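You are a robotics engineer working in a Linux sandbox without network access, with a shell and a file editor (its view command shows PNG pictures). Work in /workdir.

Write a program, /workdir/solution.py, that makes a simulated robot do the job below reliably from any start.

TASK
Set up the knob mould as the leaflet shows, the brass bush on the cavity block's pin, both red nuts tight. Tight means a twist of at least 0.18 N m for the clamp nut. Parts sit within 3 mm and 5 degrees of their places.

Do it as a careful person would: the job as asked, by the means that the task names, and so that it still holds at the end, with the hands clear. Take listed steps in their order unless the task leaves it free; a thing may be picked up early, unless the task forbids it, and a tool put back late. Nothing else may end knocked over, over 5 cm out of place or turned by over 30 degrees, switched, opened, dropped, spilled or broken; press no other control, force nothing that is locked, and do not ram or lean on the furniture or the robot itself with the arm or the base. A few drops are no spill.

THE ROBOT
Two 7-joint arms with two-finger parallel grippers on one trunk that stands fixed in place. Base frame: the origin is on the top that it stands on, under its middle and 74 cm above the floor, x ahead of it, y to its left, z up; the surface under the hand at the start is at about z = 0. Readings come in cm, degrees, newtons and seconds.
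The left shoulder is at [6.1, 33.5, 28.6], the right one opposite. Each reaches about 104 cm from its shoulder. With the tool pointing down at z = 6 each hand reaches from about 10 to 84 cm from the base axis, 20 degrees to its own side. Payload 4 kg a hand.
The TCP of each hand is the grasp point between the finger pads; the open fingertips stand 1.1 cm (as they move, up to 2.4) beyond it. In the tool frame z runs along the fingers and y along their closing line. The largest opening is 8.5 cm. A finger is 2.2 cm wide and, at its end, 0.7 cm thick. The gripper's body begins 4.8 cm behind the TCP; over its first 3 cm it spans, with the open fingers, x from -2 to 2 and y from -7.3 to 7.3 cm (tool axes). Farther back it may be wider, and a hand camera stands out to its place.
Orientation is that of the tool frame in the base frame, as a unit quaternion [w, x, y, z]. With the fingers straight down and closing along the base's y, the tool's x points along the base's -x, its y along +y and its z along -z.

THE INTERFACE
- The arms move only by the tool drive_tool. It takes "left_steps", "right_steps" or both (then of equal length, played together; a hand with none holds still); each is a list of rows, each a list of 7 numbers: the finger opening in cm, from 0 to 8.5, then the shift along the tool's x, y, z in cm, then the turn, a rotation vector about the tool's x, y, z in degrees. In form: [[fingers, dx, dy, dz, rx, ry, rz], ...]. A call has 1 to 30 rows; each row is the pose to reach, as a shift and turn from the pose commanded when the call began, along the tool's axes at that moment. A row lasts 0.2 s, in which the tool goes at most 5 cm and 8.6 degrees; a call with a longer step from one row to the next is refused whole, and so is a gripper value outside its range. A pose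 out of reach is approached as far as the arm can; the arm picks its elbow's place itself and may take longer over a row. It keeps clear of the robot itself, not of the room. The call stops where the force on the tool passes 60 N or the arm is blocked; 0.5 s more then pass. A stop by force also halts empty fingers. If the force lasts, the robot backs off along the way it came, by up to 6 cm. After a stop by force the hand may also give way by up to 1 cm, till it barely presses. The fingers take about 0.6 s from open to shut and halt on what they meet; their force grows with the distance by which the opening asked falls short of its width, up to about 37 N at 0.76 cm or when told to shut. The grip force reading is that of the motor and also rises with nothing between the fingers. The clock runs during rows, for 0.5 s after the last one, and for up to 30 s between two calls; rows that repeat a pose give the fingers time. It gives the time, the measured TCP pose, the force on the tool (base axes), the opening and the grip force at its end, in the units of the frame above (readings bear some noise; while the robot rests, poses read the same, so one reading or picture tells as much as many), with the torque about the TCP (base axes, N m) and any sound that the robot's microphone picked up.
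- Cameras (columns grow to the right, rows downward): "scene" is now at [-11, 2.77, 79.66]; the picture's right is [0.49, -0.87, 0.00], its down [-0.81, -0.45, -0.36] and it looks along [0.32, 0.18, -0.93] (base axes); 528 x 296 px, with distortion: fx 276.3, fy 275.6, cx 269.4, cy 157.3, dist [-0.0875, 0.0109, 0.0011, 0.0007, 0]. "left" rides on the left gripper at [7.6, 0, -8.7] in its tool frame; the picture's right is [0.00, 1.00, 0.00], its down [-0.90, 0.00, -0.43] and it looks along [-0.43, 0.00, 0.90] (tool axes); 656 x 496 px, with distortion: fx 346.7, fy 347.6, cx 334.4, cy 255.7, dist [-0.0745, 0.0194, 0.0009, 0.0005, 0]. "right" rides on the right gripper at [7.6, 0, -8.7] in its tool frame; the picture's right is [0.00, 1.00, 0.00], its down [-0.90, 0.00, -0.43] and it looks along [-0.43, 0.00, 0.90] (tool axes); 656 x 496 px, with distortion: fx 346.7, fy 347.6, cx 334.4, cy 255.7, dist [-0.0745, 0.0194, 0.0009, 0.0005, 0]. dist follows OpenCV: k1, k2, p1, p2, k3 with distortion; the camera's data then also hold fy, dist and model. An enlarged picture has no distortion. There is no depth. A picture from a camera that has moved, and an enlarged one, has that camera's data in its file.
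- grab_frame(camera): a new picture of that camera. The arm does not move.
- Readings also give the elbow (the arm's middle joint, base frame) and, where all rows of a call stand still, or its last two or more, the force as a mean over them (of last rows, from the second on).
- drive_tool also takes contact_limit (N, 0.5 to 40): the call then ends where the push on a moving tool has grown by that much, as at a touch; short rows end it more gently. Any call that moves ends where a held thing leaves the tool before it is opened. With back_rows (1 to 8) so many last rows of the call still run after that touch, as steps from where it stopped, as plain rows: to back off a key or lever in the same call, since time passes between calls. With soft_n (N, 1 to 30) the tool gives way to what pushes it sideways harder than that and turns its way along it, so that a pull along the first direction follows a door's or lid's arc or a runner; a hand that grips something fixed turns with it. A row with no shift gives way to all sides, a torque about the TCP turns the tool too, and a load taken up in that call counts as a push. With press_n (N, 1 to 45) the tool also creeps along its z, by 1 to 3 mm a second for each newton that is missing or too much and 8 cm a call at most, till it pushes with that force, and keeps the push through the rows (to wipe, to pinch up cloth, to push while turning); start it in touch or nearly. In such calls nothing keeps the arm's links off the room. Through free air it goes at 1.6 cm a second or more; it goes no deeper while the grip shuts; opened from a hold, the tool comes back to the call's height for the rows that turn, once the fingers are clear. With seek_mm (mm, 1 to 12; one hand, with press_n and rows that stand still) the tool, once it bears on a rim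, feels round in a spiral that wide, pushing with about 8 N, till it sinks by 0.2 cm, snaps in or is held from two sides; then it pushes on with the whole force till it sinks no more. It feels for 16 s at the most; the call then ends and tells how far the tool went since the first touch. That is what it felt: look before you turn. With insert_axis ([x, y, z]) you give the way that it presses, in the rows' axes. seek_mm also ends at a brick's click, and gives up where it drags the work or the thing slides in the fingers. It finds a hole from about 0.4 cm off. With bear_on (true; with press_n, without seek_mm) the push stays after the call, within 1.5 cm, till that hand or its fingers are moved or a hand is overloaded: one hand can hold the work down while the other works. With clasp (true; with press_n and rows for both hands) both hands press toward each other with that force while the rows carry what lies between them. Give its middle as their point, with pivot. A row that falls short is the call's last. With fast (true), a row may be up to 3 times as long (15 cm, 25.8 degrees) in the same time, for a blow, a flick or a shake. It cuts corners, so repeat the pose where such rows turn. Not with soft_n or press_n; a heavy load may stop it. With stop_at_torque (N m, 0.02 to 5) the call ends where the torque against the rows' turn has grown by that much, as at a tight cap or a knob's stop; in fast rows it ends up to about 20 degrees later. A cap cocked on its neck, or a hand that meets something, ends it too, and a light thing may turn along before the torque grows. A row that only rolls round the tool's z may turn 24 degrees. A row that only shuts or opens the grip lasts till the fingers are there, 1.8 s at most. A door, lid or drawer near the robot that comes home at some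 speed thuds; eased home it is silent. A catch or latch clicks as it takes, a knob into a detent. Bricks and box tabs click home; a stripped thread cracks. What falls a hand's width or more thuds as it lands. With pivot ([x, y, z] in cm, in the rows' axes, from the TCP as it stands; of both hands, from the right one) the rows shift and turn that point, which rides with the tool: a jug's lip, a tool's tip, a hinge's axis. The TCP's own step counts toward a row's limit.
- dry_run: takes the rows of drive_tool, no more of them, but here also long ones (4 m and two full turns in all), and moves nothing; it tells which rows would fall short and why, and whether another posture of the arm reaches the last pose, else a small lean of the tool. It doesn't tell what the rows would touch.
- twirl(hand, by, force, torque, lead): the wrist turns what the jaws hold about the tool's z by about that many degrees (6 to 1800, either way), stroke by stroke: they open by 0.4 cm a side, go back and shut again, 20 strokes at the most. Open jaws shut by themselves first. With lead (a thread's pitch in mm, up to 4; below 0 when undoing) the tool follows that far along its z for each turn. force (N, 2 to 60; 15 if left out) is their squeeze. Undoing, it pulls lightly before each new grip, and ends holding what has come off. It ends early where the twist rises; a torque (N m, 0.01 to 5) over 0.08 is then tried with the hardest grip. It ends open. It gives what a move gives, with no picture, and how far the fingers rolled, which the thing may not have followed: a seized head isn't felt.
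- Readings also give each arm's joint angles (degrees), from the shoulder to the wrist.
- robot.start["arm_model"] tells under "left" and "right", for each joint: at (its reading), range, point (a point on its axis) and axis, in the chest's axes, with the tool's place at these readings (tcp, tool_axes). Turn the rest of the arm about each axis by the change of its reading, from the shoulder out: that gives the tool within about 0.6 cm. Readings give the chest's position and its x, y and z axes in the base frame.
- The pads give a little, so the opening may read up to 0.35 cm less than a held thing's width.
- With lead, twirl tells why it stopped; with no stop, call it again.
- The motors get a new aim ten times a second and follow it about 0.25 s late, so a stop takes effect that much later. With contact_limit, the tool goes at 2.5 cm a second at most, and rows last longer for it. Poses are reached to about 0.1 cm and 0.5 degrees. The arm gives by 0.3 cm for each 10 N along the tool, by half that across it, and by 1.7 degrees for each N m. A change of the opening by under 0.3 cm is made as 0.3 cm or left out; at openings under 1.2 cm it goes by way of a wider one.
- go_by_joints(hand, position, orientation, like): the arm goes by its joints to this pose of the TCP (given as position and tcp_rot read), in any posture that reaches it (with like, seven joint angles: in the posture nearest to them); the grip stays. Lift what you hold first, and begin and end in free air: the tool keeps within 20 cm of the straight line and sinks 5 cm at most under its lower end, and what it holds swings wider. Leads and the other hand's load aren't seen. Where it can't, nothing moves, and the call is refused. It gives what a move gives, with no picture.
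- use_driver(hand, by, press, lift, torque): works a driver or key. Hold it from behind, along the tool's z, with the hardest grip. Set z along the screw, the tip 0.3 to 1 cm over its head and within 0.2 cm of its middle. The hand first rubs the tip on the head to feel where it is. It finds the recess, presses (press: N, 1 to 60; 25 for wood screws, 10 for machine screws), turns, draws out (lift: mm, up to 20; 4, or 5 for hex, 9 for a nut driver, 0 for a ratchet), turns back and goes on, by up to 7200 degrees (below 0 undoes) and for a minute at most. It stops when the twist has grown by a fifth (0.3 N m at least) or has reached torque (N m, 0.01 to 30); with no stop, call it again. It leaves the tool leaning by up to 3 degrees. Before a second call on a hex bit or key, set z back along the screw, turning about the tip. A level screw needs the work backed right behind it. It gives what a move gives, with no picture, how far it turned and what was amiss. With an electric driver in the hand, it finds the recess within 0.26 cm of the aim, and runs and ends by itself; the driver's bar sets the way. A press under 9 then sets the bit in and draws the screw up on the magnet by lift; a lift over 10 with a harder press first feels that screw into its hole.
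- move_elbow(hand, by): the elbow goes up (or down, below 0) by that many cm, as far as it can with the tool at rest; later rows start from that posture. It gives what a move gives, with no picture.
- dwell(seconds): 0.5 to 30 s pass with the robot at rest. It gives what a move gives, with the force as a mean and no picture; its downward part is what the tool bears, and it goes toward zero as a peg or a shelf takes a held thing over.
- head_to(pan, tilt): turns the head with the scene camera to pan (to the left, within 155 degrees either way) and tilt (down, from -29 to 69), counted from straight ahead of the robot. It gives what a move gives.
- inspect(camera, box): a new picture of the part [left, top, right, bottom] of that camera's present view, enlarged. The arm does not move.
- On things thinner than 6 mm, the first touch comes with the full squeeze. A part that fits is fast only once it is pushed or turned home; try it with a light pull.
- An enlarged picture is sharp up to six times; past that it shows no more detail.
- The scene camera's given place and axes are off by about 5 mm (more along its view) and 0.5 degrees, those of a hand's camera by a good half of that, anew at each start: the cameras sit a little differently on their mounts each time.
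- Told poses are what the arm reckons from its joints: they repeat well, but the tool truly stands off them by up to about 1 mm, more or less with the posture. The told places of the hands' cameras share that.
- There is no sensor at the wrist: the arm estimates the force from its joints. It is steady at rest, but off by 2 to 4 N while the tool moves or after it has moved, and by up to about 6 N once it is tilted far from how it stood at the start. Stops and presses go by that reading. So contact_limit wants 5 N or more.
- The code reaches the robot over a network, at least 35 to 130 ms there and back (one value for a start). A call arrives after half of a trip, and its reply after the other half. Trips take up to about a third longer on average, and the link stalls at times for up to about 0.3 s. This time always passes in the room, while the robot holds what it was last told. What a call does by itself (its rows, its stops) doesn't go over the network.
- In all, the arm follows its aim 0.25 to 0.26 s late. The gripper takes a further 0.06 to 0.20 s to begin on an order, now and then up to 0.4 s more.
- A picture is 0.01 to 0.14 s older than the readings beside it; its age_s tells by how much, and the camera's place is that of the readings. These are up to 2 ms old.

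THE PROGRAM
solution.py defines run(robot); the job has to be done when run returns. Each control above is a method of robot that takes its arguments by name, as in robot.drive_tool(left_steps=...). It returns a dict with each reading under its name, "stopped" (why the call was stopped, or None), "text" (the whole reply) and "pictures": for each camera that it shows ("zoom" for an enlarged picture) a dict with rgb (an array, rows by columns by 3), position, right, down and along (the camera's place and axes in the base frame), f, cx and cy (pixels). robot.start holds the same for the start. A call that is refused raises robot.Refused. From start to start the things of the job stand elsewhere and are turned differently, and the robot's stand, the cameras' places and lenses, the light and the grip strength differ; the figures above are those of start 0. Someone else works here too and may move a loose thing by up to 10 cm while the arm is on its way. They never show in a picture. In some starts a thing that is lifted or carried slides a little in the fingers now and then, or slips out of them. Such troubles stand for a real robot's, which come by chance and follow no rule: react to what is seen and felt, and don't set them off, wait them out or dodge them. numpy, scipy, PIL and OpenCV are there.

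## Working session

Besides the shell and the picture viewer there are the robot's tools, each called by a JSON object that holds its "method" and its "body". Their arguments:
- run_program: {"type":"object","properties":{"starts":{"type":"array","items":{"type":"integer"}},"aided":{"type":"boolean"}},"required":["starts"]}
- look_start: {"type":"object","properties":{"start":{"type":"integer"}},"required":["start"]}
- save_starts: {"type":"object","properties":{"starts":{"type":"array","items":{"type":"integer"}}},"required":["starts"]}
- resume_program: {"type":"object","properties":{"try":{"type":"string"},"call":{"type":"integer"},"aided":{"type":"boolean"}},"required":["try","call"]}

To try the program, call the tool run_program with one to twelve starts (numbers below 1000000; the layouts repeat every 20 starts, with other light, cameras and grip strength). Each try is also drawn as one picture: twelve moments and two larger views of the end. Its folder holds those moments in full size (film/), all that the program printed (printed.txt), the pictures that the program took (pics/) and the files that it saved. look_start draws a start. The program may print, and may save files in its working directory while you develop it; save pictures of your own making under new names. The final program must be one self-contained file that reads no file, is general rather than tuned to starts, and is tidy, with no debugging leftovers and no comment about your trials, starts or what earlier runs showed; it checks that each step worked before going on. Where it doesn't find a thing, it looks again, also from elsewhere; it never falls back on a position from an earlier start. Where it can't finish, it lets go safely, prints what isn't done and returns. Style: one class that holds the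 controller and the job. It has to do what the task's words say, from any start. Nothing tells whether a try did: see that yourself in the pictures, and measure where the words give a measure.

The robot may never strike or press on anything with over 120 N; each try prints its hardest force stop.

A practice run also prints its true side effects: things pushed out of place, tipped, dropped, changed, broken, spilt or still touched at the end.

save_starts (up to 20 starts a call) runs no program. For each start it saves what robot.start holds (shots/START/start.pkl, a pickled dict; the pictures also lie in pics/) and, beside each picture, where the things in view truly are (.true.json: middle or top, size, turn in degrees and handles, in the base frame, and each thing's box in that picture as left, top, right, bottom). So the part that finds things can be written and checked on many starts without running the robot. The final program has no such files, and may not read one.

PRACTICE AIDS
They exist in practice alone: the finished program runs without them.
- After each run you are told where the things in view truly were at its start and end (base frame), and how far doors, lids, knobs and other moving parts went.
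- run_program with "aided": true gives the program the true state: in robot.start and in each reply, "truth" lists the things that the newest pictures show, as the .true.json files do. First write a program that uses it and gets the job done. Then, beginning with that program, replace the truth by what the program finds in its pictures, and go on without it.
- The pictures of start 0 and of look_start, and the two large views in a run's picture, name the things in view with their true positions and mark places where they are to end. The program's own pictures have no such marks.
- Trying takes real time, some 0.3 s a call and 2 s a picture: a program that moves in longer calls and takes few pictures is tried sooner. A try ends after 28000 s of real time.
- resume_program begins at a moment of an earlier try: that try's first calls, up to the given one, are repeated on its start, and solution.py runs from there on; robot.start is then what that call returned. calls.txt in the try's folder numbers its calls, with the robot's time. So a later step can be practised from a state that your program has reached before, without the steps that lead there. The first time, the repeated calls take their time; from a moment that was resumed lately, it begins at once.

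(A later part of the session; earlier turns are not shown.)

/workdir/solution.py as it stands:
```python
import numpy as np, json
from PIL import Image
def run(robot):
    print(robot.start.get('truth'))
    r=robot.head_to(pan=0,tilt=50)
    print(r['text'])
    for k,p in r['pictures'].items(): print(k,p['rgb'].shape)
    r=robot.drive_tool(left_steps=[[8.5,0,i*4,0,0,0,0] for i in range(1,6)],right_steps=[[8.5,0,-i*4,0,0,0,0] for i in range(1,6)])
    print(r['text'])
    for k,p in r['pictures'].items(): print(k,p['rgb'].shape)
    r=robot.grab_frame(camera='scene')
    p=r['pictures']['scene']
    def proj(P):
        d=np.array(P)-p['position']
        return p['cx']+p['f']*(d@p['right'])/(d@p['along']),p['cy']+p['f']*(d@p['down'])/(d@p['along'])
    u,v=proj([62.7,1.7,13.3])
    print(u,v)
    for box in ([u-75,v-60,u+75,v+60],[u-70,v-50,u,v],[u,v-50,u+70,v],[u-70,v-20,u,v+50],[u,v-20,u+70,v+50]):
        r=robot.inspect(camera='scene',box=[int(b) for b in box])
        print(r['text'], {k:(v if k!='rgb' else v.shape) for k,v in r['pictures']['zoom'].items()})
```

{"method": "run_program", "body": {"starts": [1], "aided": true}}

```text
start 1: the program ran to its end; ended at 3 s after 8 calls; force stops 0; side effects: none; picture: runs/003_start1/film.png
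truly, at the start (base frame, cm): mould bolster middle [20.3, 2.6, 4.3], turned -109.0 degrees; guide pin middle [29.4, -0.7, 3.2], turned 59.0 degrees; guide pin middle [30.0, 29.3, 3.2], turned 73.0 degrees; cavity block middle [30.0, -14.0, 2.7], turned -109.0 degrees; brass bush middle [20.5, -12.7, 0.8], turned -90.0 degrees; upper mould half middle [42.3, 23.5, 2.6], turned -34.0 degrees; sprue bush middle [24.5, -24.7, 2.2], turned 75.0 degrees; clamp nut middle [47.0, -8.8, 1.9], turned -169.0 degrees; clamp nut middle [41.8, 4.9, 1.9], turned 93.0 degrees; leaflet middle [62.7, 1.7, 13.3], turned -90.0 degrees; mould kit board middle [35.9, 1.0, 1.2], turned -90.0 degrees; microfibre cloth middle [35.8, -46.3, 2.0], its own corners [[34.7, -44.8, 0.1], [30.3, -53.2, 0.1], [43.1, -47.6, 0.1], [42.3, -35.9, 0.1]], 22% lying open
truly, at the end (base frame, cm): mould bolster middle [20.3, 2.6, 4.3], turned -109.0 degrees; guide pin middle [29.4, -0.7, 3.2], turned 59.0 degrees; guide pin middle [30.0, 29.3, 3.2], turned 73.0 degrees; cavity block middle [30.0, -14.0, 2.7], turned -109.0 degrees; brass bush middle [20.5, -12.7, 0.8], turned -90.0 degrees; upper mould half middle [42.3, 23.5, 2.6], turned -34.0 degrees; sprue bush middle [24.5, -24.7, 2.2], turned 75.0 degrees; clamp nut middle [47.0, -8.8, 1.9], turned -169.0 degrees; clamp nut middle [41.8, 4.9, 1.9], turned 93.0 degrees; microfibre cloth middle [35.8, -46.3, 2.0], its own corners [[34.7, -44.8, 0.1], [30.3, -53.2, 0.1], [43.1, -47.6, 0.1], [42.3, -35.9, 0.1]], 22% lying open
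t: 3.0
left_position: [41.27, 40.39, 35.78]
left_tcp_rot: [0.001, 0.0, 1.0, -0.002]
left_ft_force: [-0.1, 0.1, 1.5]
left_torque: [-0.02, -0.03, -0.02]
left_gripper_width: 8.53
left_grasp_force: 0.0
left_joint angles: [-68.9, 23.9, -83.0, 88.6, 23.5, 88.4, 165.8]
left_elbow: [10.88, 48.71, 67.3]
right_position: [42.06, -38.7, 34.17]
right_tcp_rot: [0.001, 0.0, 1.0, 0.002]
right_ft_force: [0.2, 0.9, 0.0]
right_torque: [-0.21, -0.09, -0.22]
right_gripper_width: 8.53
right_grasp_force: 0.1
right_joint angles: [-55.7, 14.7, -59.2, 90.6, 12.5, 81.8, 175.6]
right_elbow: [11.01, -41.9, 69.4]
left joints allow a turn about the tool's z of: [40.0, -360.0]
right joints allow a turn about the tool's z of: [360.0, -50.0]
chest position: [-0.01, 0.01, 28.58]
chest axes: [[1.0, 0.0, 0.0], [0.0, 1.0, 0.0], [0.0, 0.0, 1.0]]
head pan, tilt: [0.1, 49.9]
264.8337014201418 129.05867625129383
2.42 times; it has an f, cx and cy of its own {'position': array([-8.070e+00,  1.000e-02,  8.193e+01]), 'right': array([ 0.0011, -1.    ,  0.    ]), 'down': array([-0.7652, -0.0009, -0.6438]), 'along': array([ 6.438e-01,  7.000e-04, -7.652e-01]), 'f': 673.4, 'cx': 277.6, 'cy': 218.4, 'age_s': 0.053, 'rgb': (296, 528, 3)}
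5.77 times; it has an f, cx and cy of its own {'position': array([-8.070e+00,  1.000e-02,  8.193e+01]), 'right': array([ 0.0011, -1.    ,  0.    ]), 'down': array([-0.7652, -0.0009, -0.6438]), 'along': array([ 6.438e-01,  7.000e-04, -7.652e-01]), 'f': 1603.7, 'cx': 500.5, 'cy': 460.2, 'age_s': 0.033, 'rgb': (296, 528, 3)}
5.81 times; it has an f, cx and cy of its own {'position': array([-8.070e+00,  1.000e-02,  8.193e+01]), 'right': array([ 0.0011, -1.    ,  0.    ]), 'down': array([-0.7652, -0.0009, -0.6438]), 'along': array([ 6.438e-01,  7.000e-04, -7.652e-01]), 'f': 1612.9, 'cx': 90.0, 'cy': 461.2, 'age_s': 0.046, 'rgb': (296, 528, 3)}
4.18 times; it has an f, cx and cy of its own {'position': array([-8.070e+00,  1.000e-02,  8.193e+01]), 'right': array([ 0.0011, -1.    ,  0.    ]), 'down': array([-0.7652, -0.0009, -0.6438]), 'along': array([ 6.438e-01,  7.000e-04, -7.652e-01]), 'f': 1161.0, 'cx': 434.1, 'cy': 204.6, 'age_s': 0.05, 'rgb': (296, 528, 3)}
4.20 times; it has an f, cx and cy of its own {'position': array([-8.070e+00,  1.000e-02,  8.193e+01]), 'right': array([ 0.0011, -1.    ,  0.    ]), 'down': array([-0.7652, -0.0009, -0.6438]), 'along': array([ 6.438e-01,  7.000e-04, -7.652e-01]), 'f': 1165.7, 'cx': 138.9, 'cy': 204.6, 'age_s': 0.03, 'rgb': (296, 528, 3)}
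```

```bash
cd /workdir; ls runs/003_start1 runs/003_start1/pics; cat runs/003_start1/calls.txt; head -c 1500 runs/003_start1/printed.txt; grep -n '(' runs/003_start1/printed.txt | cut -c1-100 | head; python3 -c "
from PIL import Image
import glob
f=sorted(glob.glob('runs/003_start1/pics/*zoom*.png'))
print(f)
W=Image.new('RGB',(528*3,296*3))
for i,x in enumerate(f[1:]):
    W.paste(Image.open(x).resize((792,444),Image.LANCZOS),((i%2)*792,(i//2)*444))
W.save('m0.png')
Image.open(f[0]).resize((1056,592),Image.LANCZOS).save('m1.png')
"
```

```text
runs/003_start1:
calls.txt
film
film.png
pics
printed.txt
solution.py

runs/003_start1/pics:
000_left.json
000_left.png
000_right.json
000_right.png
000_scene.json
000_scene.png
003_scene.json
003_scene.png
004_zoom.json
004_zoom.png
005_zoom.json
005_zoom.png
006_zoom.json
006_zoom.png
007_zoom.json
007_zoom.png
008_zoom.json
008_zoom.png
1 1.2 s head_to
2 3.0 s drive_tool
3 3.0 s grab_frame
4 3.1 s inspect
5 3.2 s inspect
6 3.2 s inspect
7 3.3 s inspect
8 3.4 s inspect
[{'name': 'mould bolster', 'centre': [20.3, 2.6, 4.3], 'size': [14.4, 7.2, 6.8], 'yaw': -109.0, 'tilt': 11, 'foot_top_z': [-0.1, 8.6]}, {'name': 'guide pin', 'centre': [29.4, -0.7, 3.2], 'size': [1.0, 1.0, 4.0], 'yaw': 59.0, 'tilt': 0, 'foot_top_z': [1.2, 5.2]}, {'name': 'guide pin', 'centre': [30.0, 29.3, 3.2], 'size': [1.0, 1.0, 4.0], 'yaw': 73.0, 'tilt': 0, 'foot_top_z': [1.2, 5.2]}, {'name': 'cavity block', 'centre': [30.0, -14.0, 2.7], 'size': [4.0, 4.0, 3.0], 'yaw': -109.0, 'tilt': 0, 'foot_top_z': [1.2, 4.3]}, {'name': 'brass bush', 'centre': [20.5, -12.7, 0.8], 'size': [1.6, 1.6, 1.5], 'yaw': -90.0, 'tilt': 0, 'foot_top_z': [0.0, 1.5]}, {'name': 'upper mould half', 'centre': [42.3, 23.5, 2.6], 'size': [14.0, 5.6, 2.8], 'yaw': -34.0, 'tilt': 0, 'foot_top_z':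 [1.2, 4.0]}, {'name': 'sprue bush', 'centre': [24.5, -24.7, 2.2], 'size': [3.0, 3.0, 1.9], 'yaw': 75.0, 'tilt': 0, 'foot_top_z': [1.2, 3.1]}, {'name': 'clamp nut', 'centre': [47.0, -8.8, 1.9], 'size': [2.7, 2.7, 1.4], 'yaw': -169.0, 'tilt': 0, 'foot_top_z': [1.2, 2.6]}, {'name': 'clamp nut', 'centre': [41.8, 4.9, 1.9], 'size': [2.7, 2.7, 1.4], 'yaw': 93.0, 'tilt': 0, 'foot_top_z': [1.2, 2.6]}, {'name': 'leaflet', 'centre': [62.7, 1.7, 13.3], 'size': [42.0, 19.3, 26.5], 'yaw': -90.0, 'tilt': 0, 'foot_top_z': [0.0, 26.5]}, {'name': 'mould kit board', 'centre': [35.9, 1.0, 1.2], 'size': [66.0, 28.0, 2.4], 'yaw': -90.0, 'tilt': 0, 'foot_top_z': [0.0, 2.4]}, {'name': 'microfibre cloth', 'centre': [35.8, -46.3, 2.0], 'co45:2.42 times; it has an f, cx and cy of its own {'position': array([-8.070e+00,  1.000e-02,  8.193e
46:5.77 times; it has an f, cx and cy of its own {'position': array([-8.070e+00,  1.000e-02,  8.193e
47:5.81 times; it has an f, cx and cy of its own {'position': array([-8.070e+00,  1.000e-02,  8.193e
48:4.18 times; it has an f, cx and cy of its own {'position': array([-8.070e+00,  1.000e-02,  8.193e
49:4.20 times; it has an f, cx and cy of its own {'position': array([-8.070e+00,  1.000e-02,  8.193e
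['runs/003_start1/pics/004_zoom.png', 'runs/003_start1/pics/005_zoom.png', 'runs/003_start1/pics/006_zoom.png', 'runs/003_start1/pics/007_zoom.png', 'runs/003_start1/pics/008_zoom.png']
```

View /workdir/m0.png

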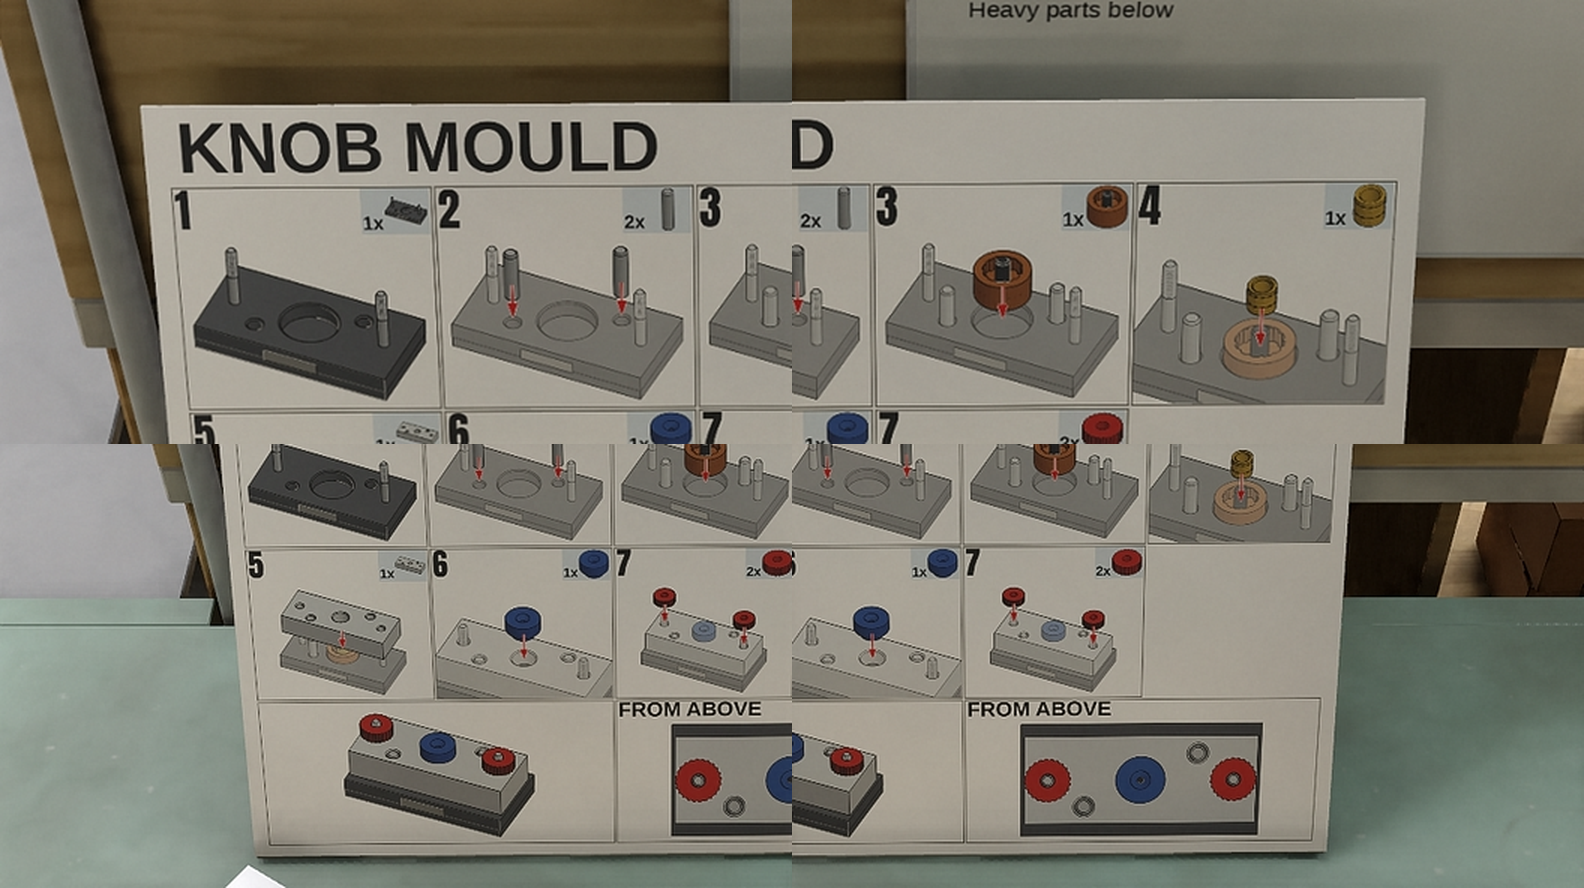

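View /workdir/m1.png

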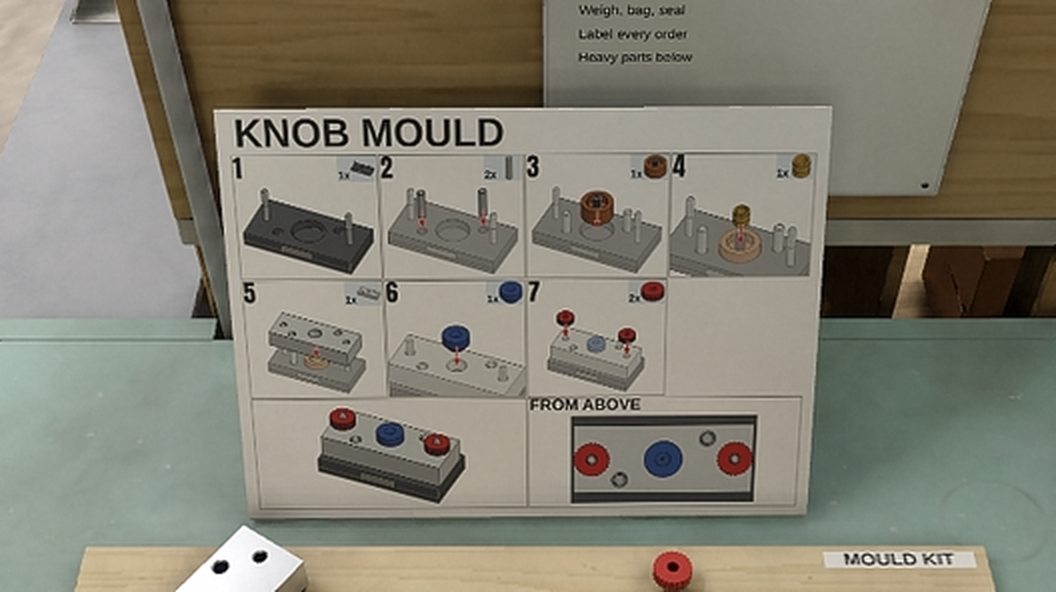

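```bash
cd /workdir; cat > dev/lib0.py <<'EOF'
import numpy as np, json, math
from scipy.spatial.transform import Rotation as Rot
def qR(q): return Rot.from_quat([q[1],q[2],q[3],q[0]]).as_matrix()
def down(yaw,lean=0):
    return Rot.from_euler('z',yaw,degrees=True).as_matrix()@np.diag([-1.,1,-1])@Rot.from_euler('y',lean,degrees=True).as_matrix()
def proj(p,P):
    d=np.array(P)-p['position']
    x,y=(d@p['right'])/(d@p['along']),(d@p['down'])/(d@p['along'])
    if 'dist' in p:
        k1,k2,p1,p2,k3=p['dist']; r=x*x+y*y; s=1+k1*r+k2*r*r
        x,y=x*s+2*p1*x*y+p2*(r+2*x*x), y*s+p1*(r+2*y*y)+2*p2*x*y
    return p['cx']+p['f']*x,p['cy']+p.get('fy',p['f'])*y
class Ctl:
    def __init__(s,robot):
        s.r=robot; s.last=robot.start
        s.cmd={h:(np.array(robot.start[h+'_position']),qR(robot.start[h+'_tcp_rot'])) for h in ('left','right')}
        s.g={'left':8.5,'right':8.5}
    def move(s,h,p,R=None,g=None,step=4.0,**kw):
        p0,R0=s.cmd[h]; p=np.array(p,float); R=R0 if R is None else R
        if g is not None: s.g[h]=g
        d=R0.T@(p-p0); rv=np.degrees(Rot.from_matrix(R0.T@R).as_rotvec())
        n=max(1,int(np.ceil(max(np.linalg.norm(d)/step,np.linalg.norm(rv)/8))))
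        rows=[[s.g[h],*(d*i/n),*(rv*i/n)] for i in range(1,n+1)]
        r=s.r.drive_tool(**{h+'_steps':[[float(x) for x in w] for w in rows]},**kw)
        s.last=r
        s.cmd[h]=(p,R)
        return r
EOF
cat dev/lib0.py > solution.py; cat >> solution.py <<'EOF'
def run(robot):
    r=robot.head_to(pan=0,tilt=66)
    r=robot.grab_frame(camera='scene')
    p=r['pictures']['scene']
    T=r['truth']
    for t in T: print(t)
    for t in T:
        if t['name'] in('leaflet','mould kit board','microfibre cloth') or 'printed' in t['name']: continue
        u,v=proj(p,t['centre'])
        r=robot.inspect(camera='scene',box=[int(b) for b in (u-44,v-24,u+44,v+24)])
        print(t['name'],[x['name'] for x in r['truth']])
    for u in range(170,400,80):
      for v in (130,175):
        r=robot.inspect(camera='scene',box=[int(b) for b in (u-44,v-24,u+44,v+24)])
        print(u,v,[(x['name'],x['centre'],x.get('tilt')) for x in r['truth']])
EOF
```

```text
(no output)
```

{"method": "run_program", "body": {"starts": [0], "aided": true}}

```text
start 0: the program ran to its end; ended at 3 s after 15 calls; force stops 0; side effects: none; picture: runs/004_start0/film.png
truly, at the start (base frame, cm): mould bolster middle [25.0, 16.0, 4.6], turned -178.0 degrees; cavity block middle [15.2, -8.7, 2.1], turned -135.0 degrees; brass bush middle [15.3, 10.1, 0.8], turned -88.0 degrees; upper mould half middle [34.0, 27.9, 2.6], turned -18.0 degrees; sprue bush middle [30.8, -18.0, 2.2], turned -85.0 degrees; clamp nut middle [40.6, -0.2, 1.9], turned 144.0 degrees; clamp nut middle [36.8, 17.3, 1.9], turned -71.0 degrees; leaflet middle [57.7, 4.8, 13.3], turned -88.0 degrees; mould kit board middle [31.2, 8.3, 1.2], turned -91.0 degrees
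truly, at the end (base frame, cm): mould bolster middle [25.0, 16.0, 4.6], turned -178.0 degrees; cavity block middle [15.2, -8.7, 2.1], turned -135.0 degrees; brass bush middle [15.3, 10.1, 0.8], turned -88.0 degrees; upper mould half middle [34.0, 27.9, 2.6], turned -18.0 degrees; sprue bush middle [30.8, -18.0, 2.2], turned -85.0 degrees; clamp nut middle [40.6, -0.2, 1.9], turned 144.0 degrees; clamp nut middle [36.8, 17.3, 1.9], turned -71.0 degrees; leaflet middle [57.7, 4.8, 13.3], turned -88.0 degrees; mould kit board middle [31.2, 8.3, 1.2], turned -91.0 degrees
ush', 'upper mould half', 'sprue bush', 'clamp nut', 'clamp nut', 'leaflet', 'mould kit board']
clamp nut ['mould bolster', 'cavity block', 'brass bush', 'upper mould half', 'sprue bush', 'clamp nut', 'clamp nut', 'leaflet', 'mould kit board']
170 130 [('mould bolster', [25.0, 16.0, 4.6], 0), ('cavity block', [15.2, -8.7, 2.1], 21), ('brass bush', [15.3, 10.1, 0.8], 90), ('upper mould half', [34.0, 27.9, 2.6], 0), ('sprue bush', [30.8, -18.0, 2.2], 0), ('clamp nut', [40.6, -0.2, 1.9], 0), ('clamp nut', [36.8, 17.3, 1.9], 0), ('leaflet', [57.7, 4.8, 13.3], 0), ('mould kit board', [31.2, 8.3, 1.2], 0)]
170 175 [('mould bolster', [25.0, 16.0, 4.6], 0), ('cavity block', [15.2, -8.7, 2.1], 21), ('brass bush', [15.3, 10.1, 0.8], 90), ('upper mould half', [34.0, 27.9, 2.6], 0), ('sprue bush', [30.8, -18.0, 2.2], 0), ('clamp nut', [40.6, -0.2, 1.9], 0), ('clamp nut', [36.8, 17.3, 1.9], 0), ('leaflet', [57.7, 4.8, 13.3], 0), ('mould kit board', [31.2, 8.3, 1.2], 0)]
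250 130 [('mould bolster', [25.0, 16.0, 4.6], 0), ('cavity block', [15.2, -8.7, 2.1], 21), ('brass bush', [15.3, 10.1, 0.8], 90), ('upper mould half', [34.0, 27.9, 2.6], 0), ('sprue bush', [30.8, -18.0, 2.2], 0), ('clamp nut', [40.6, -0.2, 1.9], 0), ('clamp nut', [36.8, 17.3, 1.9], 0), ('leaflet', [57.7, 4.8, 13.3], 0), ('mould kit board', [31.2, 8.3, 1.2], 0)]
250 175 [('mould bolster', [25.0, 16.0, 4.6], 0), ('guide pin', [13.2, 0.4, 2.0], 0), ('guide pin', [11.2, 5.8, 2.0], 0), ('cavity block', [15.2, -8.7, 2.1], 21), ('brass bush', [15.3, 10.1, 0.8], 90), ('upper mould half', [34.0, 27.9, 2.6], 0), ('sprue bush', [30.8, -18.0, 2.2], 0), ('clamp nut', [40.6, -0.2, 1.9], 0), ('clamp nut', [36.8, 17.3, 1.9], 0), ('leaflet', [57.7, 4.8, 13.3], 0), ('mould kit board', [31.2, 8.3, 1.2], 0)]
330 130 [('mould bolster', [25.0, 16.0, 4.6], 0), ('cavity block', [15.2, -8.7, 2.1], 21), ('brass bush', [15.3, 10.1, 0.8], 90), ('upper mould half', [34.0, 27.9, 2.6], 0), ('sprue bush', [30.8, -18.0, 2.2], 0), ('clamp nut', [40.6, -0.2, 1.9], 0), ('clamp nut', [36.8, 17.3, 1.9], 0), ('leaflet', [57.7, 4.8, 13.3], 0), ('mould kit board', [31.2, 8.3, 1.2], 0)]
330 175 [('mould bolster', [25.0, 16.0, 4.6], 0), ('cavity block', [15.2, -8.7, 2.1], 21), ('brass bush', [15.3, 10.1, 0.8], 90), ('upper mould half', [34.0, 27.9, 2.6], 0), ('sprue bush', [30.8, -18.0, 2.2], 0), ('clamp nut', [40.6, -0.2, 1.9], 0), ('clamp nut', [36.8, 17.3, 1.9], 0), ('leaflet', [57.7, 4.8, 13.3], 0), ('mould kit board', [31.2, 8.3, 1.2], 0)]
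```

```bash
cd /workdir; cat > dev/mont.py <<'EOF'
import sys,glob
from PIL import Image,ImageDraw
def mont(files,out,cols=3,w=528):
    ims=[Image.open(f).convert('RGB') for f in files]
    h=max(int(i.height*w/i.width) for i in ims)
    W=Image.new('RGB',(w*cols,h*((len(ims)+cols-1)//cols)))
    for k,(i,f) in enumerate(zip(ims,files)):
        i=i.resize((w,int(i.height*w/i.width)),Image.LANCZOS)
        ImageDraw.Draw(i).text((3,3),'/'.join(f.split('/')[-3:]).replace('pics/',''),fill=(255,0,255))
        W.paste(i,((k%cols)*w,(k//cols)*h))
    W.save(out)
if __name__=='__main__':
    mont(sys.argv[4:],sys.argv[1],int(sys.argv[2]),int(sys.argv[3]))
EOF
python3 dev/mont.py m0.png 3 528 $(ls runs/004_start0/pics/*zoom.png | head -12)
```

```text
(no output)
```

View /workdir/m0.png

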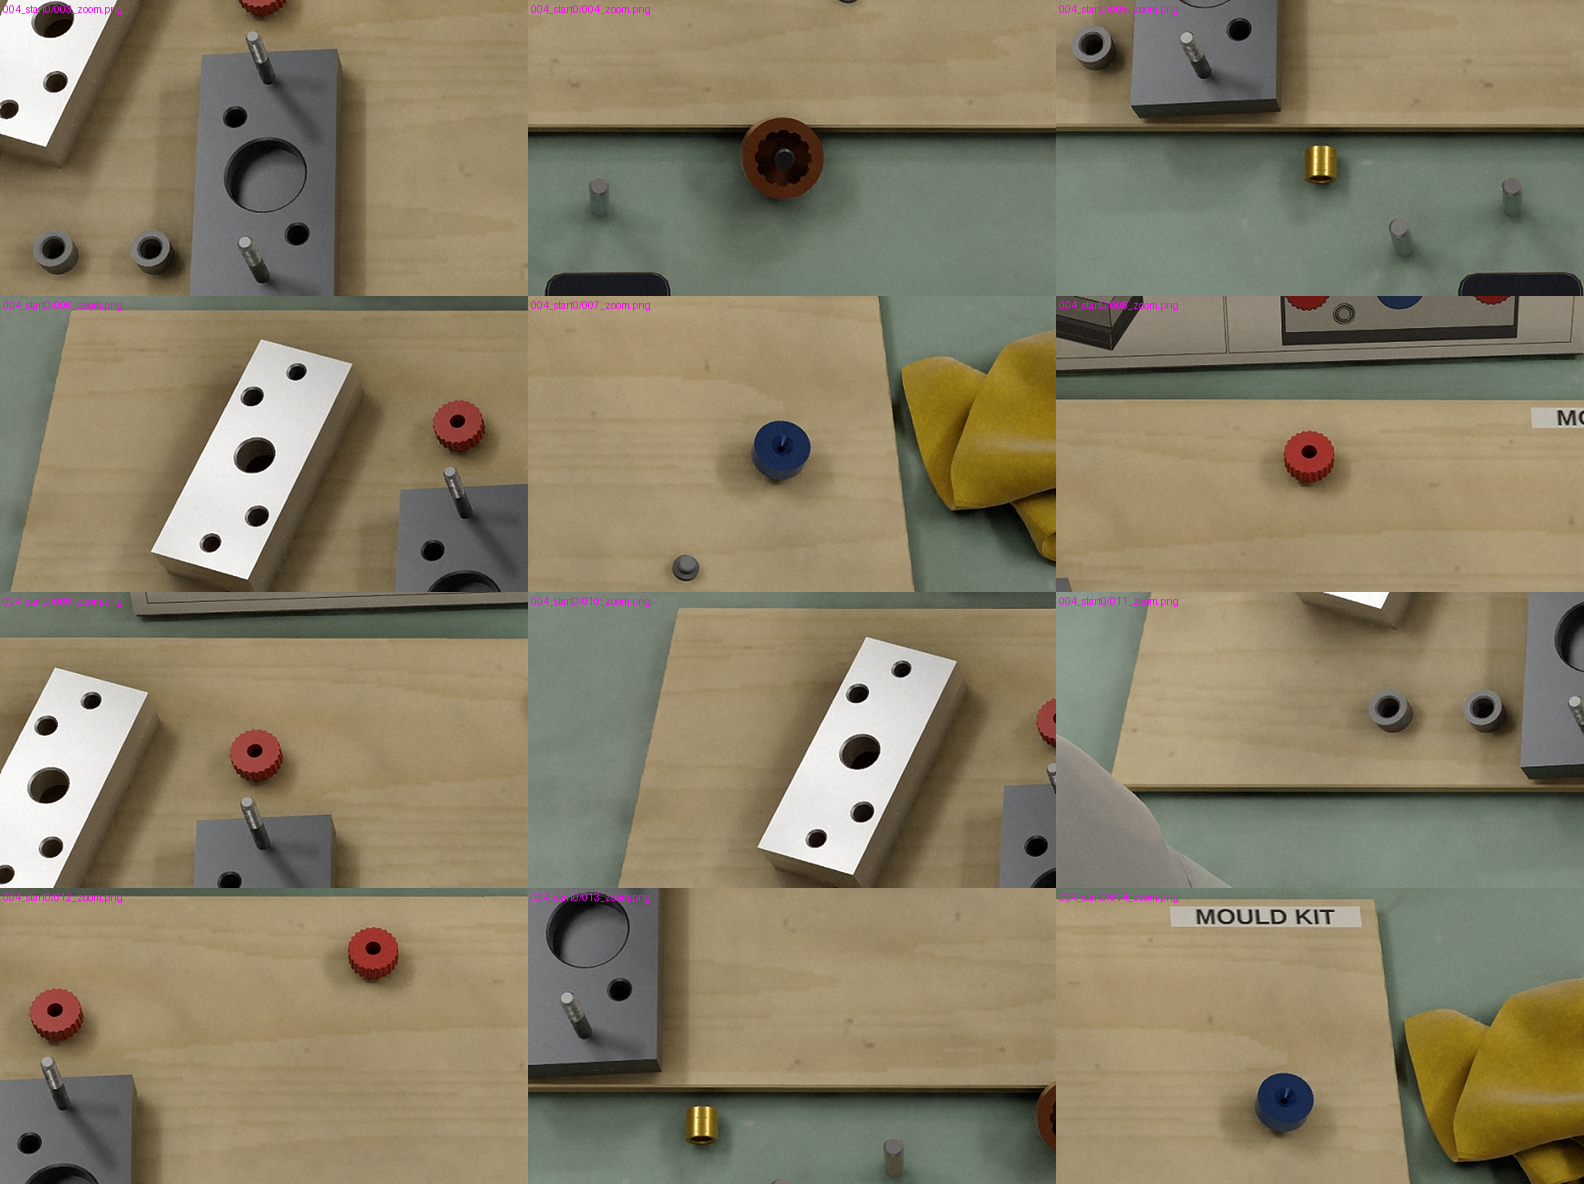

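```bash
cd /workdir; cat dev/lib0.py > solution.py; cat >> solution.py <<'EOF'
def run(robot):
    c=Ctl(robot)
    CAM=np.array([7.6,0,-8.7]); AL=np.array([-0.43,0,0.9]); AL/=np.linalg.norm(AL)
    def look(h,P,yaw,lean,dist,half,name):
        R=down(yaw,lean); P=np.array(P,float)
        p=P-R@AL*dist-R@CAM
        c.move(h,p,R)
        r=robot.grab_frame(camera=h)
        pic=r['pictures'][h]
        u,v=proj(pic,P); s=half*pic['f']/dist
        r=robot.inspect(camera=h,box=[int(b) for b in (u-s*1.32,v-s,u+s*1.32,v+s)])
        print(name,p.round(2),r[h+'_position'],r['stopped'])
    h='right'
    for P,n,half in (([35.2,-10.5,2.2],'sprue',2),([23.3,-7,2],'brass',1.8),([19,-4.5,2],'pin',2.6)):
        look(h,P,0,25.5,24,half,n)
        look(h,P,60,-40,26,half,n)
        c.move(h,[30,-15,25],down(0,0))
    c.move(h,[35,-30,30],down(0,0))
    h='left'
    for P,n,half in (([29.4,11,3],'bolster',6.2),([38.8,24.3,2],'nut',2),([37.4,38.1,3],'upper',8),([17.2,20.1,1.5],'cav',2.6)):
        look(h,P,0,25.5,26,half,n)
        look(h,P,-60 if n!='bolster' else -20,-40,28,half,n)
        c.move(h,[30,20,25],down(0,0))
    print(c.last['text'])
EOF
```

```text
(no output)
```

{"method": "run_program", "body": {"starts": [6], "aided": true}}

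```text
start 6: the program crashed; ended at 2 s after 3 calls; force stops 0; side effects: none; picture: runs/005_start6/film.png
truly, at the start (base frame, cm): mould bolster middle [29.4, 11.0, 4.6], turned -90.0 degrees; guide pin middle [19.0, -4.5, 2.0], turned 24.0 degrees; guide pin middle [22.7, 7.5, 3.2], turned -48.0 degrees; cavity block middle [17.2, 20.1, 1.5], turned 49.0 degrees; brass bush middle [23.3, -7.0, 2.0], turned -142.0 degrees; upper mould half middle [37.4, 38.1, 2.6], turned 180.0 degrees; sprue bush middle [35.2, -10.5, 2.2], turned 135.0 degrees; clamp nut middle [38.8, 24.3, 1.9], turned -156.0 degrees; clamp nut middle [39.4, 13.7, 1.9], turned 98.0 degrees; mould kit board middle [35.9, 11.0, 1.2], turned -90.0 degrees; leaflet middle [63.3, 9.4, 13.3], turned -91.0 degrees; microfibre cloth middle [35.8, -36.3, 2.0], its own corners [[34.7, -34.8, 0.1], [30.3, -43.2, 0.1], [43.0, -37.7, 0.1], [42.3, -26.0, 0.1]], 22% lying open
truly, at the end (base frame, cm): mould bolster middle [29.4, 11.0, 4.6], turned -90.0 degrees; guide pin middle [19.0, -4.5, 2.0], turned 24.0 degrees; guide pin middle [22.7, 7.5, 3.2], turned -48.0 degrees; cavity block middle [17.2, 20.1, 1.5], turned 49.0 degrees; brass bush middle [23.3, -7.0, 2.0], turned -142.0 degrees; upper mould half middle [37.4, 38.1, 2.6], turned 180.0 degrees; sprue bush middle [35.2, -10.5, 2.2], turned 135.0 degrees; clamp nut middle [38.8, 24.3, 1.9], turned -156.0 degrees; clamp nut middle [39.4, 13.7, 1.9], turned 98.0 degrees; mould kit board middle [35.9, 11.0, 1.2], turned -90.0 degrees; microfibre cloth middle [35.8, -36.3, 2.0], its own corners [[34.7, -34.8, 0.1], [30.3, -43.2, 0.1], [43.0, -37.7, 0.1], [42.3, -26.0, 0.1]], 22% lying open; leaflet middle [63.3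, 9.4, 13.3], turned -91.0 degrees
Traceback (most recent call last):
  File "solution.py", line 42, in run
    look(h,P,0,25.5,24,half,n)
    ~~~~^^^^^^^^^^^^^^^^^^^^^^
  File "solution.py", line 39, in look
    print(name,p.round(2),r[h+'_position'],r['stopped'])
                          ~^^^^^^^^^^^^^^^
KeyError: 'right_position'
```

```bash
cd /workdir; sed -i "s/print(name,p.round(2),r\[h+'_position'\],r\['stopped'\])/print(name,p.round(2),c.last[h+'_position'],c.last['stopped'],list(r))/" solution.py
```

```text
(no output)
```

{"method": "run_program", "body": {"starts": [6], "aided": true}}

```text
start 6: the program ran to its end; ended at 53 s after 50 calls; force stops 0; side effects: none; picture: runs/006_start6/film.png
truly, at the start (base frame, cm): mould bolster middle [29.4, 11.0, 4.6], turned -90.0 degrees; guide pin middle [19.0, -4.5, 2.0], turned 24.0 degrees; guide pin middle [22.7, 7.5, 3.2], turned -48.0 degrees; cavity block middle [17.2, 20.1, 1.5], turned 49.0 degrees; brass bush middle [23.3, -7.0, 2.0], turned -142.0 degrees; upper mould half middle [37.4, 38.1, 2.6], turned 180.0 degrees; sprue bush middle [35.2, -10.5, 2.2], turned 135.0 degrees; clamp nut middle [38.8, 24.3, 1.9], turned -156.0 degrees; clamp nut middle [39.4, 13.7, 1.9], turned 98.0 degrees; mould kit board middle [35.9, 11.0, 1.2], turned -90.0 degrees; leaflet middle [63.3, 9.4, 13.3], turned -91.0 degrees; microfibre cloth middle [35.8, -36.3, 2.0], its own corners [[34.7, -34.8, 0.1], [30.3, -43.2, 0.1], [43.0, -37.7, 0.1], [42.3, -26.0, 0.1]], 22% lying open
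truly, at the end (base frame, cm): mould bolster middle [29.4, 11.0, 4.6], turned -90.0 degrees; guide pin middle [19.0, -4.5, 2.0], turned 24.0 degrees; guide pin middle [22.7, 7.5, 3.2], turned -48.0 degrees; cavity block middle [17.2, 20.1, 1.5], turned 49.0 degrees; brass bush middle [23.3, -7.0, 2.0], turned -142.0 degrees; upper mould half middle [37.4, 38.1, 2.6], turned 180.0 degrees; sprue bush middle [35.2, -10.5, 2.2], turned 135.0 degrees; clamp nut middle [38.8, 24.3, 1.9], turned -156.0 degrees; clamp nut middle [39.4, 13.7, 1.9], turned 98.0 degrees; mould kit board middle [35.9, 11.0, 1.2], turned -90.0 degrees; leaflet middle [63.0, 10.5, 13.3], turned -86.0 degrees; microfibre cloth middle [35.8, -36.3, 2.0], its own corners [[34.7, -34.8, 0.1], [30.3, -43.2, 0.1], [43.0, -37.7, 0.1], [42.3, -26.0, 0.1]], 22% lying open
['stopped', 'text', '9.43 times; it has an f, cx and cy of its own', 'truth', 'pictures']
brass [ 17.17 -17.61  10.99] [22.41, -10.85, 14.43] None ['stopped', 'text', '10.20 times; it has an f, cx and cy of its own', 'truth', 'pictures']
pin [22.1  -4.5  14.88] [31.92, 0.06, 12.89] None ['stopped', 'text', '6.53 times; it has an f, cx and cy of its own', 'truth', 'pictures']
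pin [ 12.87 -15.11  10.99] [19.35, -7.0, 15.21] None ['stopped', 'text', '7.13 times; it has an f, cx and cy of its own', 'truth', 'pictures']
bolster [32.5  11.   17.88] [32.45, 11.04, 17.86] None ['stopped', 'text', '2.97 times; it has an f, cx and cy of its own', 'truth', 'pictures']
bolster [16.18 15.81 12.82] [22.27, 14.02, 14.71] None ['stopped', 'text', '3.21 times; it has an f, cx and cy of its own', 'truth', 'pictures']
nut [41.9  24.3  16.88] [47.07, 25.17, 9.78] None ['stopped', 'text', '9.34 times; it has an f, cx and cy of its own', 'truth', 'pictures']
nut [31.76 36.49 11.82] [34.02, 36.56, 9.5] None ['stopped', 'text', '9.95 times; it has an f, cx and cy of its own', 'truth', 'pictures']
upper [40.5  38.1  17.88] [44.18, 39.09, 11.54] None ['stopped', 'text', '2.29 times; it has an f, cx and cy of its own', 'truth', 'pictures']
upper [30.36 50.29 12.82] [33.18, 48.71, 12.14] None ['stopped', 'text', '2.45 times; it has an f, cx and cy of its own', 'truth', 'pictures']
cav [20.3  20.1  16.38] [31.5, 16.63, 13.98] None ['stopped', 'text', '7.14 times; it has an f, cx and cy of its own', 'truth', 'pictures']
cav [10.16 32.29 11.32] [19.56, 25.61, 16.97] None ['stopped', 'text', '7.67 times; it has an f, cx and cy of its own', 'truth', 'pictures']
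t: 52.6
left_position: [45.56, 18.97, 13.32]
left_tcp_rot: [-0.312, -0.139, 0.934, 0.108]
left_ft_force: [1.2, -0.1, 0.0]
left_torque: [-0.08, -0.04, 0.03]
left_gripper_width: 8.52
left_grasp_force: 0.0
left_joint angles: [-8.1, 70.9, -67.6, 65.0, 37.9, 108.8, 110.8]
left_elbow: [45.1, 39.5, 42.9]
right_position: [41.99, -25.92, 29.33]
right_tcp_rot: [-0.185, 0.164, 0.963, -0.106]
right_ft_force: [0.0, 0.7, 0.0]
right_torque: [-0.05, 0.06, -0.2]
right_gripper_width: 8.52
right_grasp_force: 0.1
right_joint angles: [-12.8, 34.5, -46.3, 77.4, 19.1, 102.5, 127.3]
right_elbow: [28.71, -38.9, 63.49]
left joints allow a turn about the tool's z of: [70.0, -360.0]
chest position: [-0.0, -0.01, 28.59]
chest axes: [[1.0, 0.0, 0.0], [0.0, 1.0, 0.0], [0.0, 0.0, 1.0]]
head pan, tilt: [27.1, 63.7]
hardest press of base, trunk or arm so far: 33 N
```

```bash
cd /workdir; cut -c1-90 runs/006_start6/printed.txt | head -5; cat runs/006_start6/calls.txt | head -20; python3 dev/mont.py m0.png 4 396 $(ls runs/006_start6/pics/*zoom.png | head -14)
```

```text
sprue [ 38.3  -10.5   15.08] [38.27, -10.56, 15.0] None ['stopped', 'text', '8.62 times; i
sprue [ 29.07 -21.11  11.19] [31.64, -18.14, 12.34] None ['stopped', 'text', '9.22 times; 
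brass [26.4  -7.   14.88] [33.6, -3.37, 13.55] None ['stopped', 'text', '9.43 times; it ha
brass [ 17.17 -17.61  10.99] [22.41, -10.85, 14.43] None ['stopped', 'text', '10.20 times;
pin [22.1  -4.5  14.88] [31.92, 0.06, 12.89] None ['stopped', 'text', '6.53 times; it has 
1 1.6 s drive_tool
2 1.7 s grab_frame
3 1.8 s inspect
4 4.2 s drive_tool
5 4.2 s grab_frame
6 4.3 s inspect
7 6.9 s drive_tool
8 8.4 s drive_tool
9 8.5 s grab_frame
10 8.6 s inspect
11 11.6 s drive_tool
12 11.7 s grab_frame
13 11.8 s inspect
14 14.2 s drive_tool
15 15.9 s drive_tool
16 16.0 s grab_frame
17 16.1 s inspect
18 18.9 s drive_tool
19 19.0 s grab_frame
20 19.1 s inspect
```

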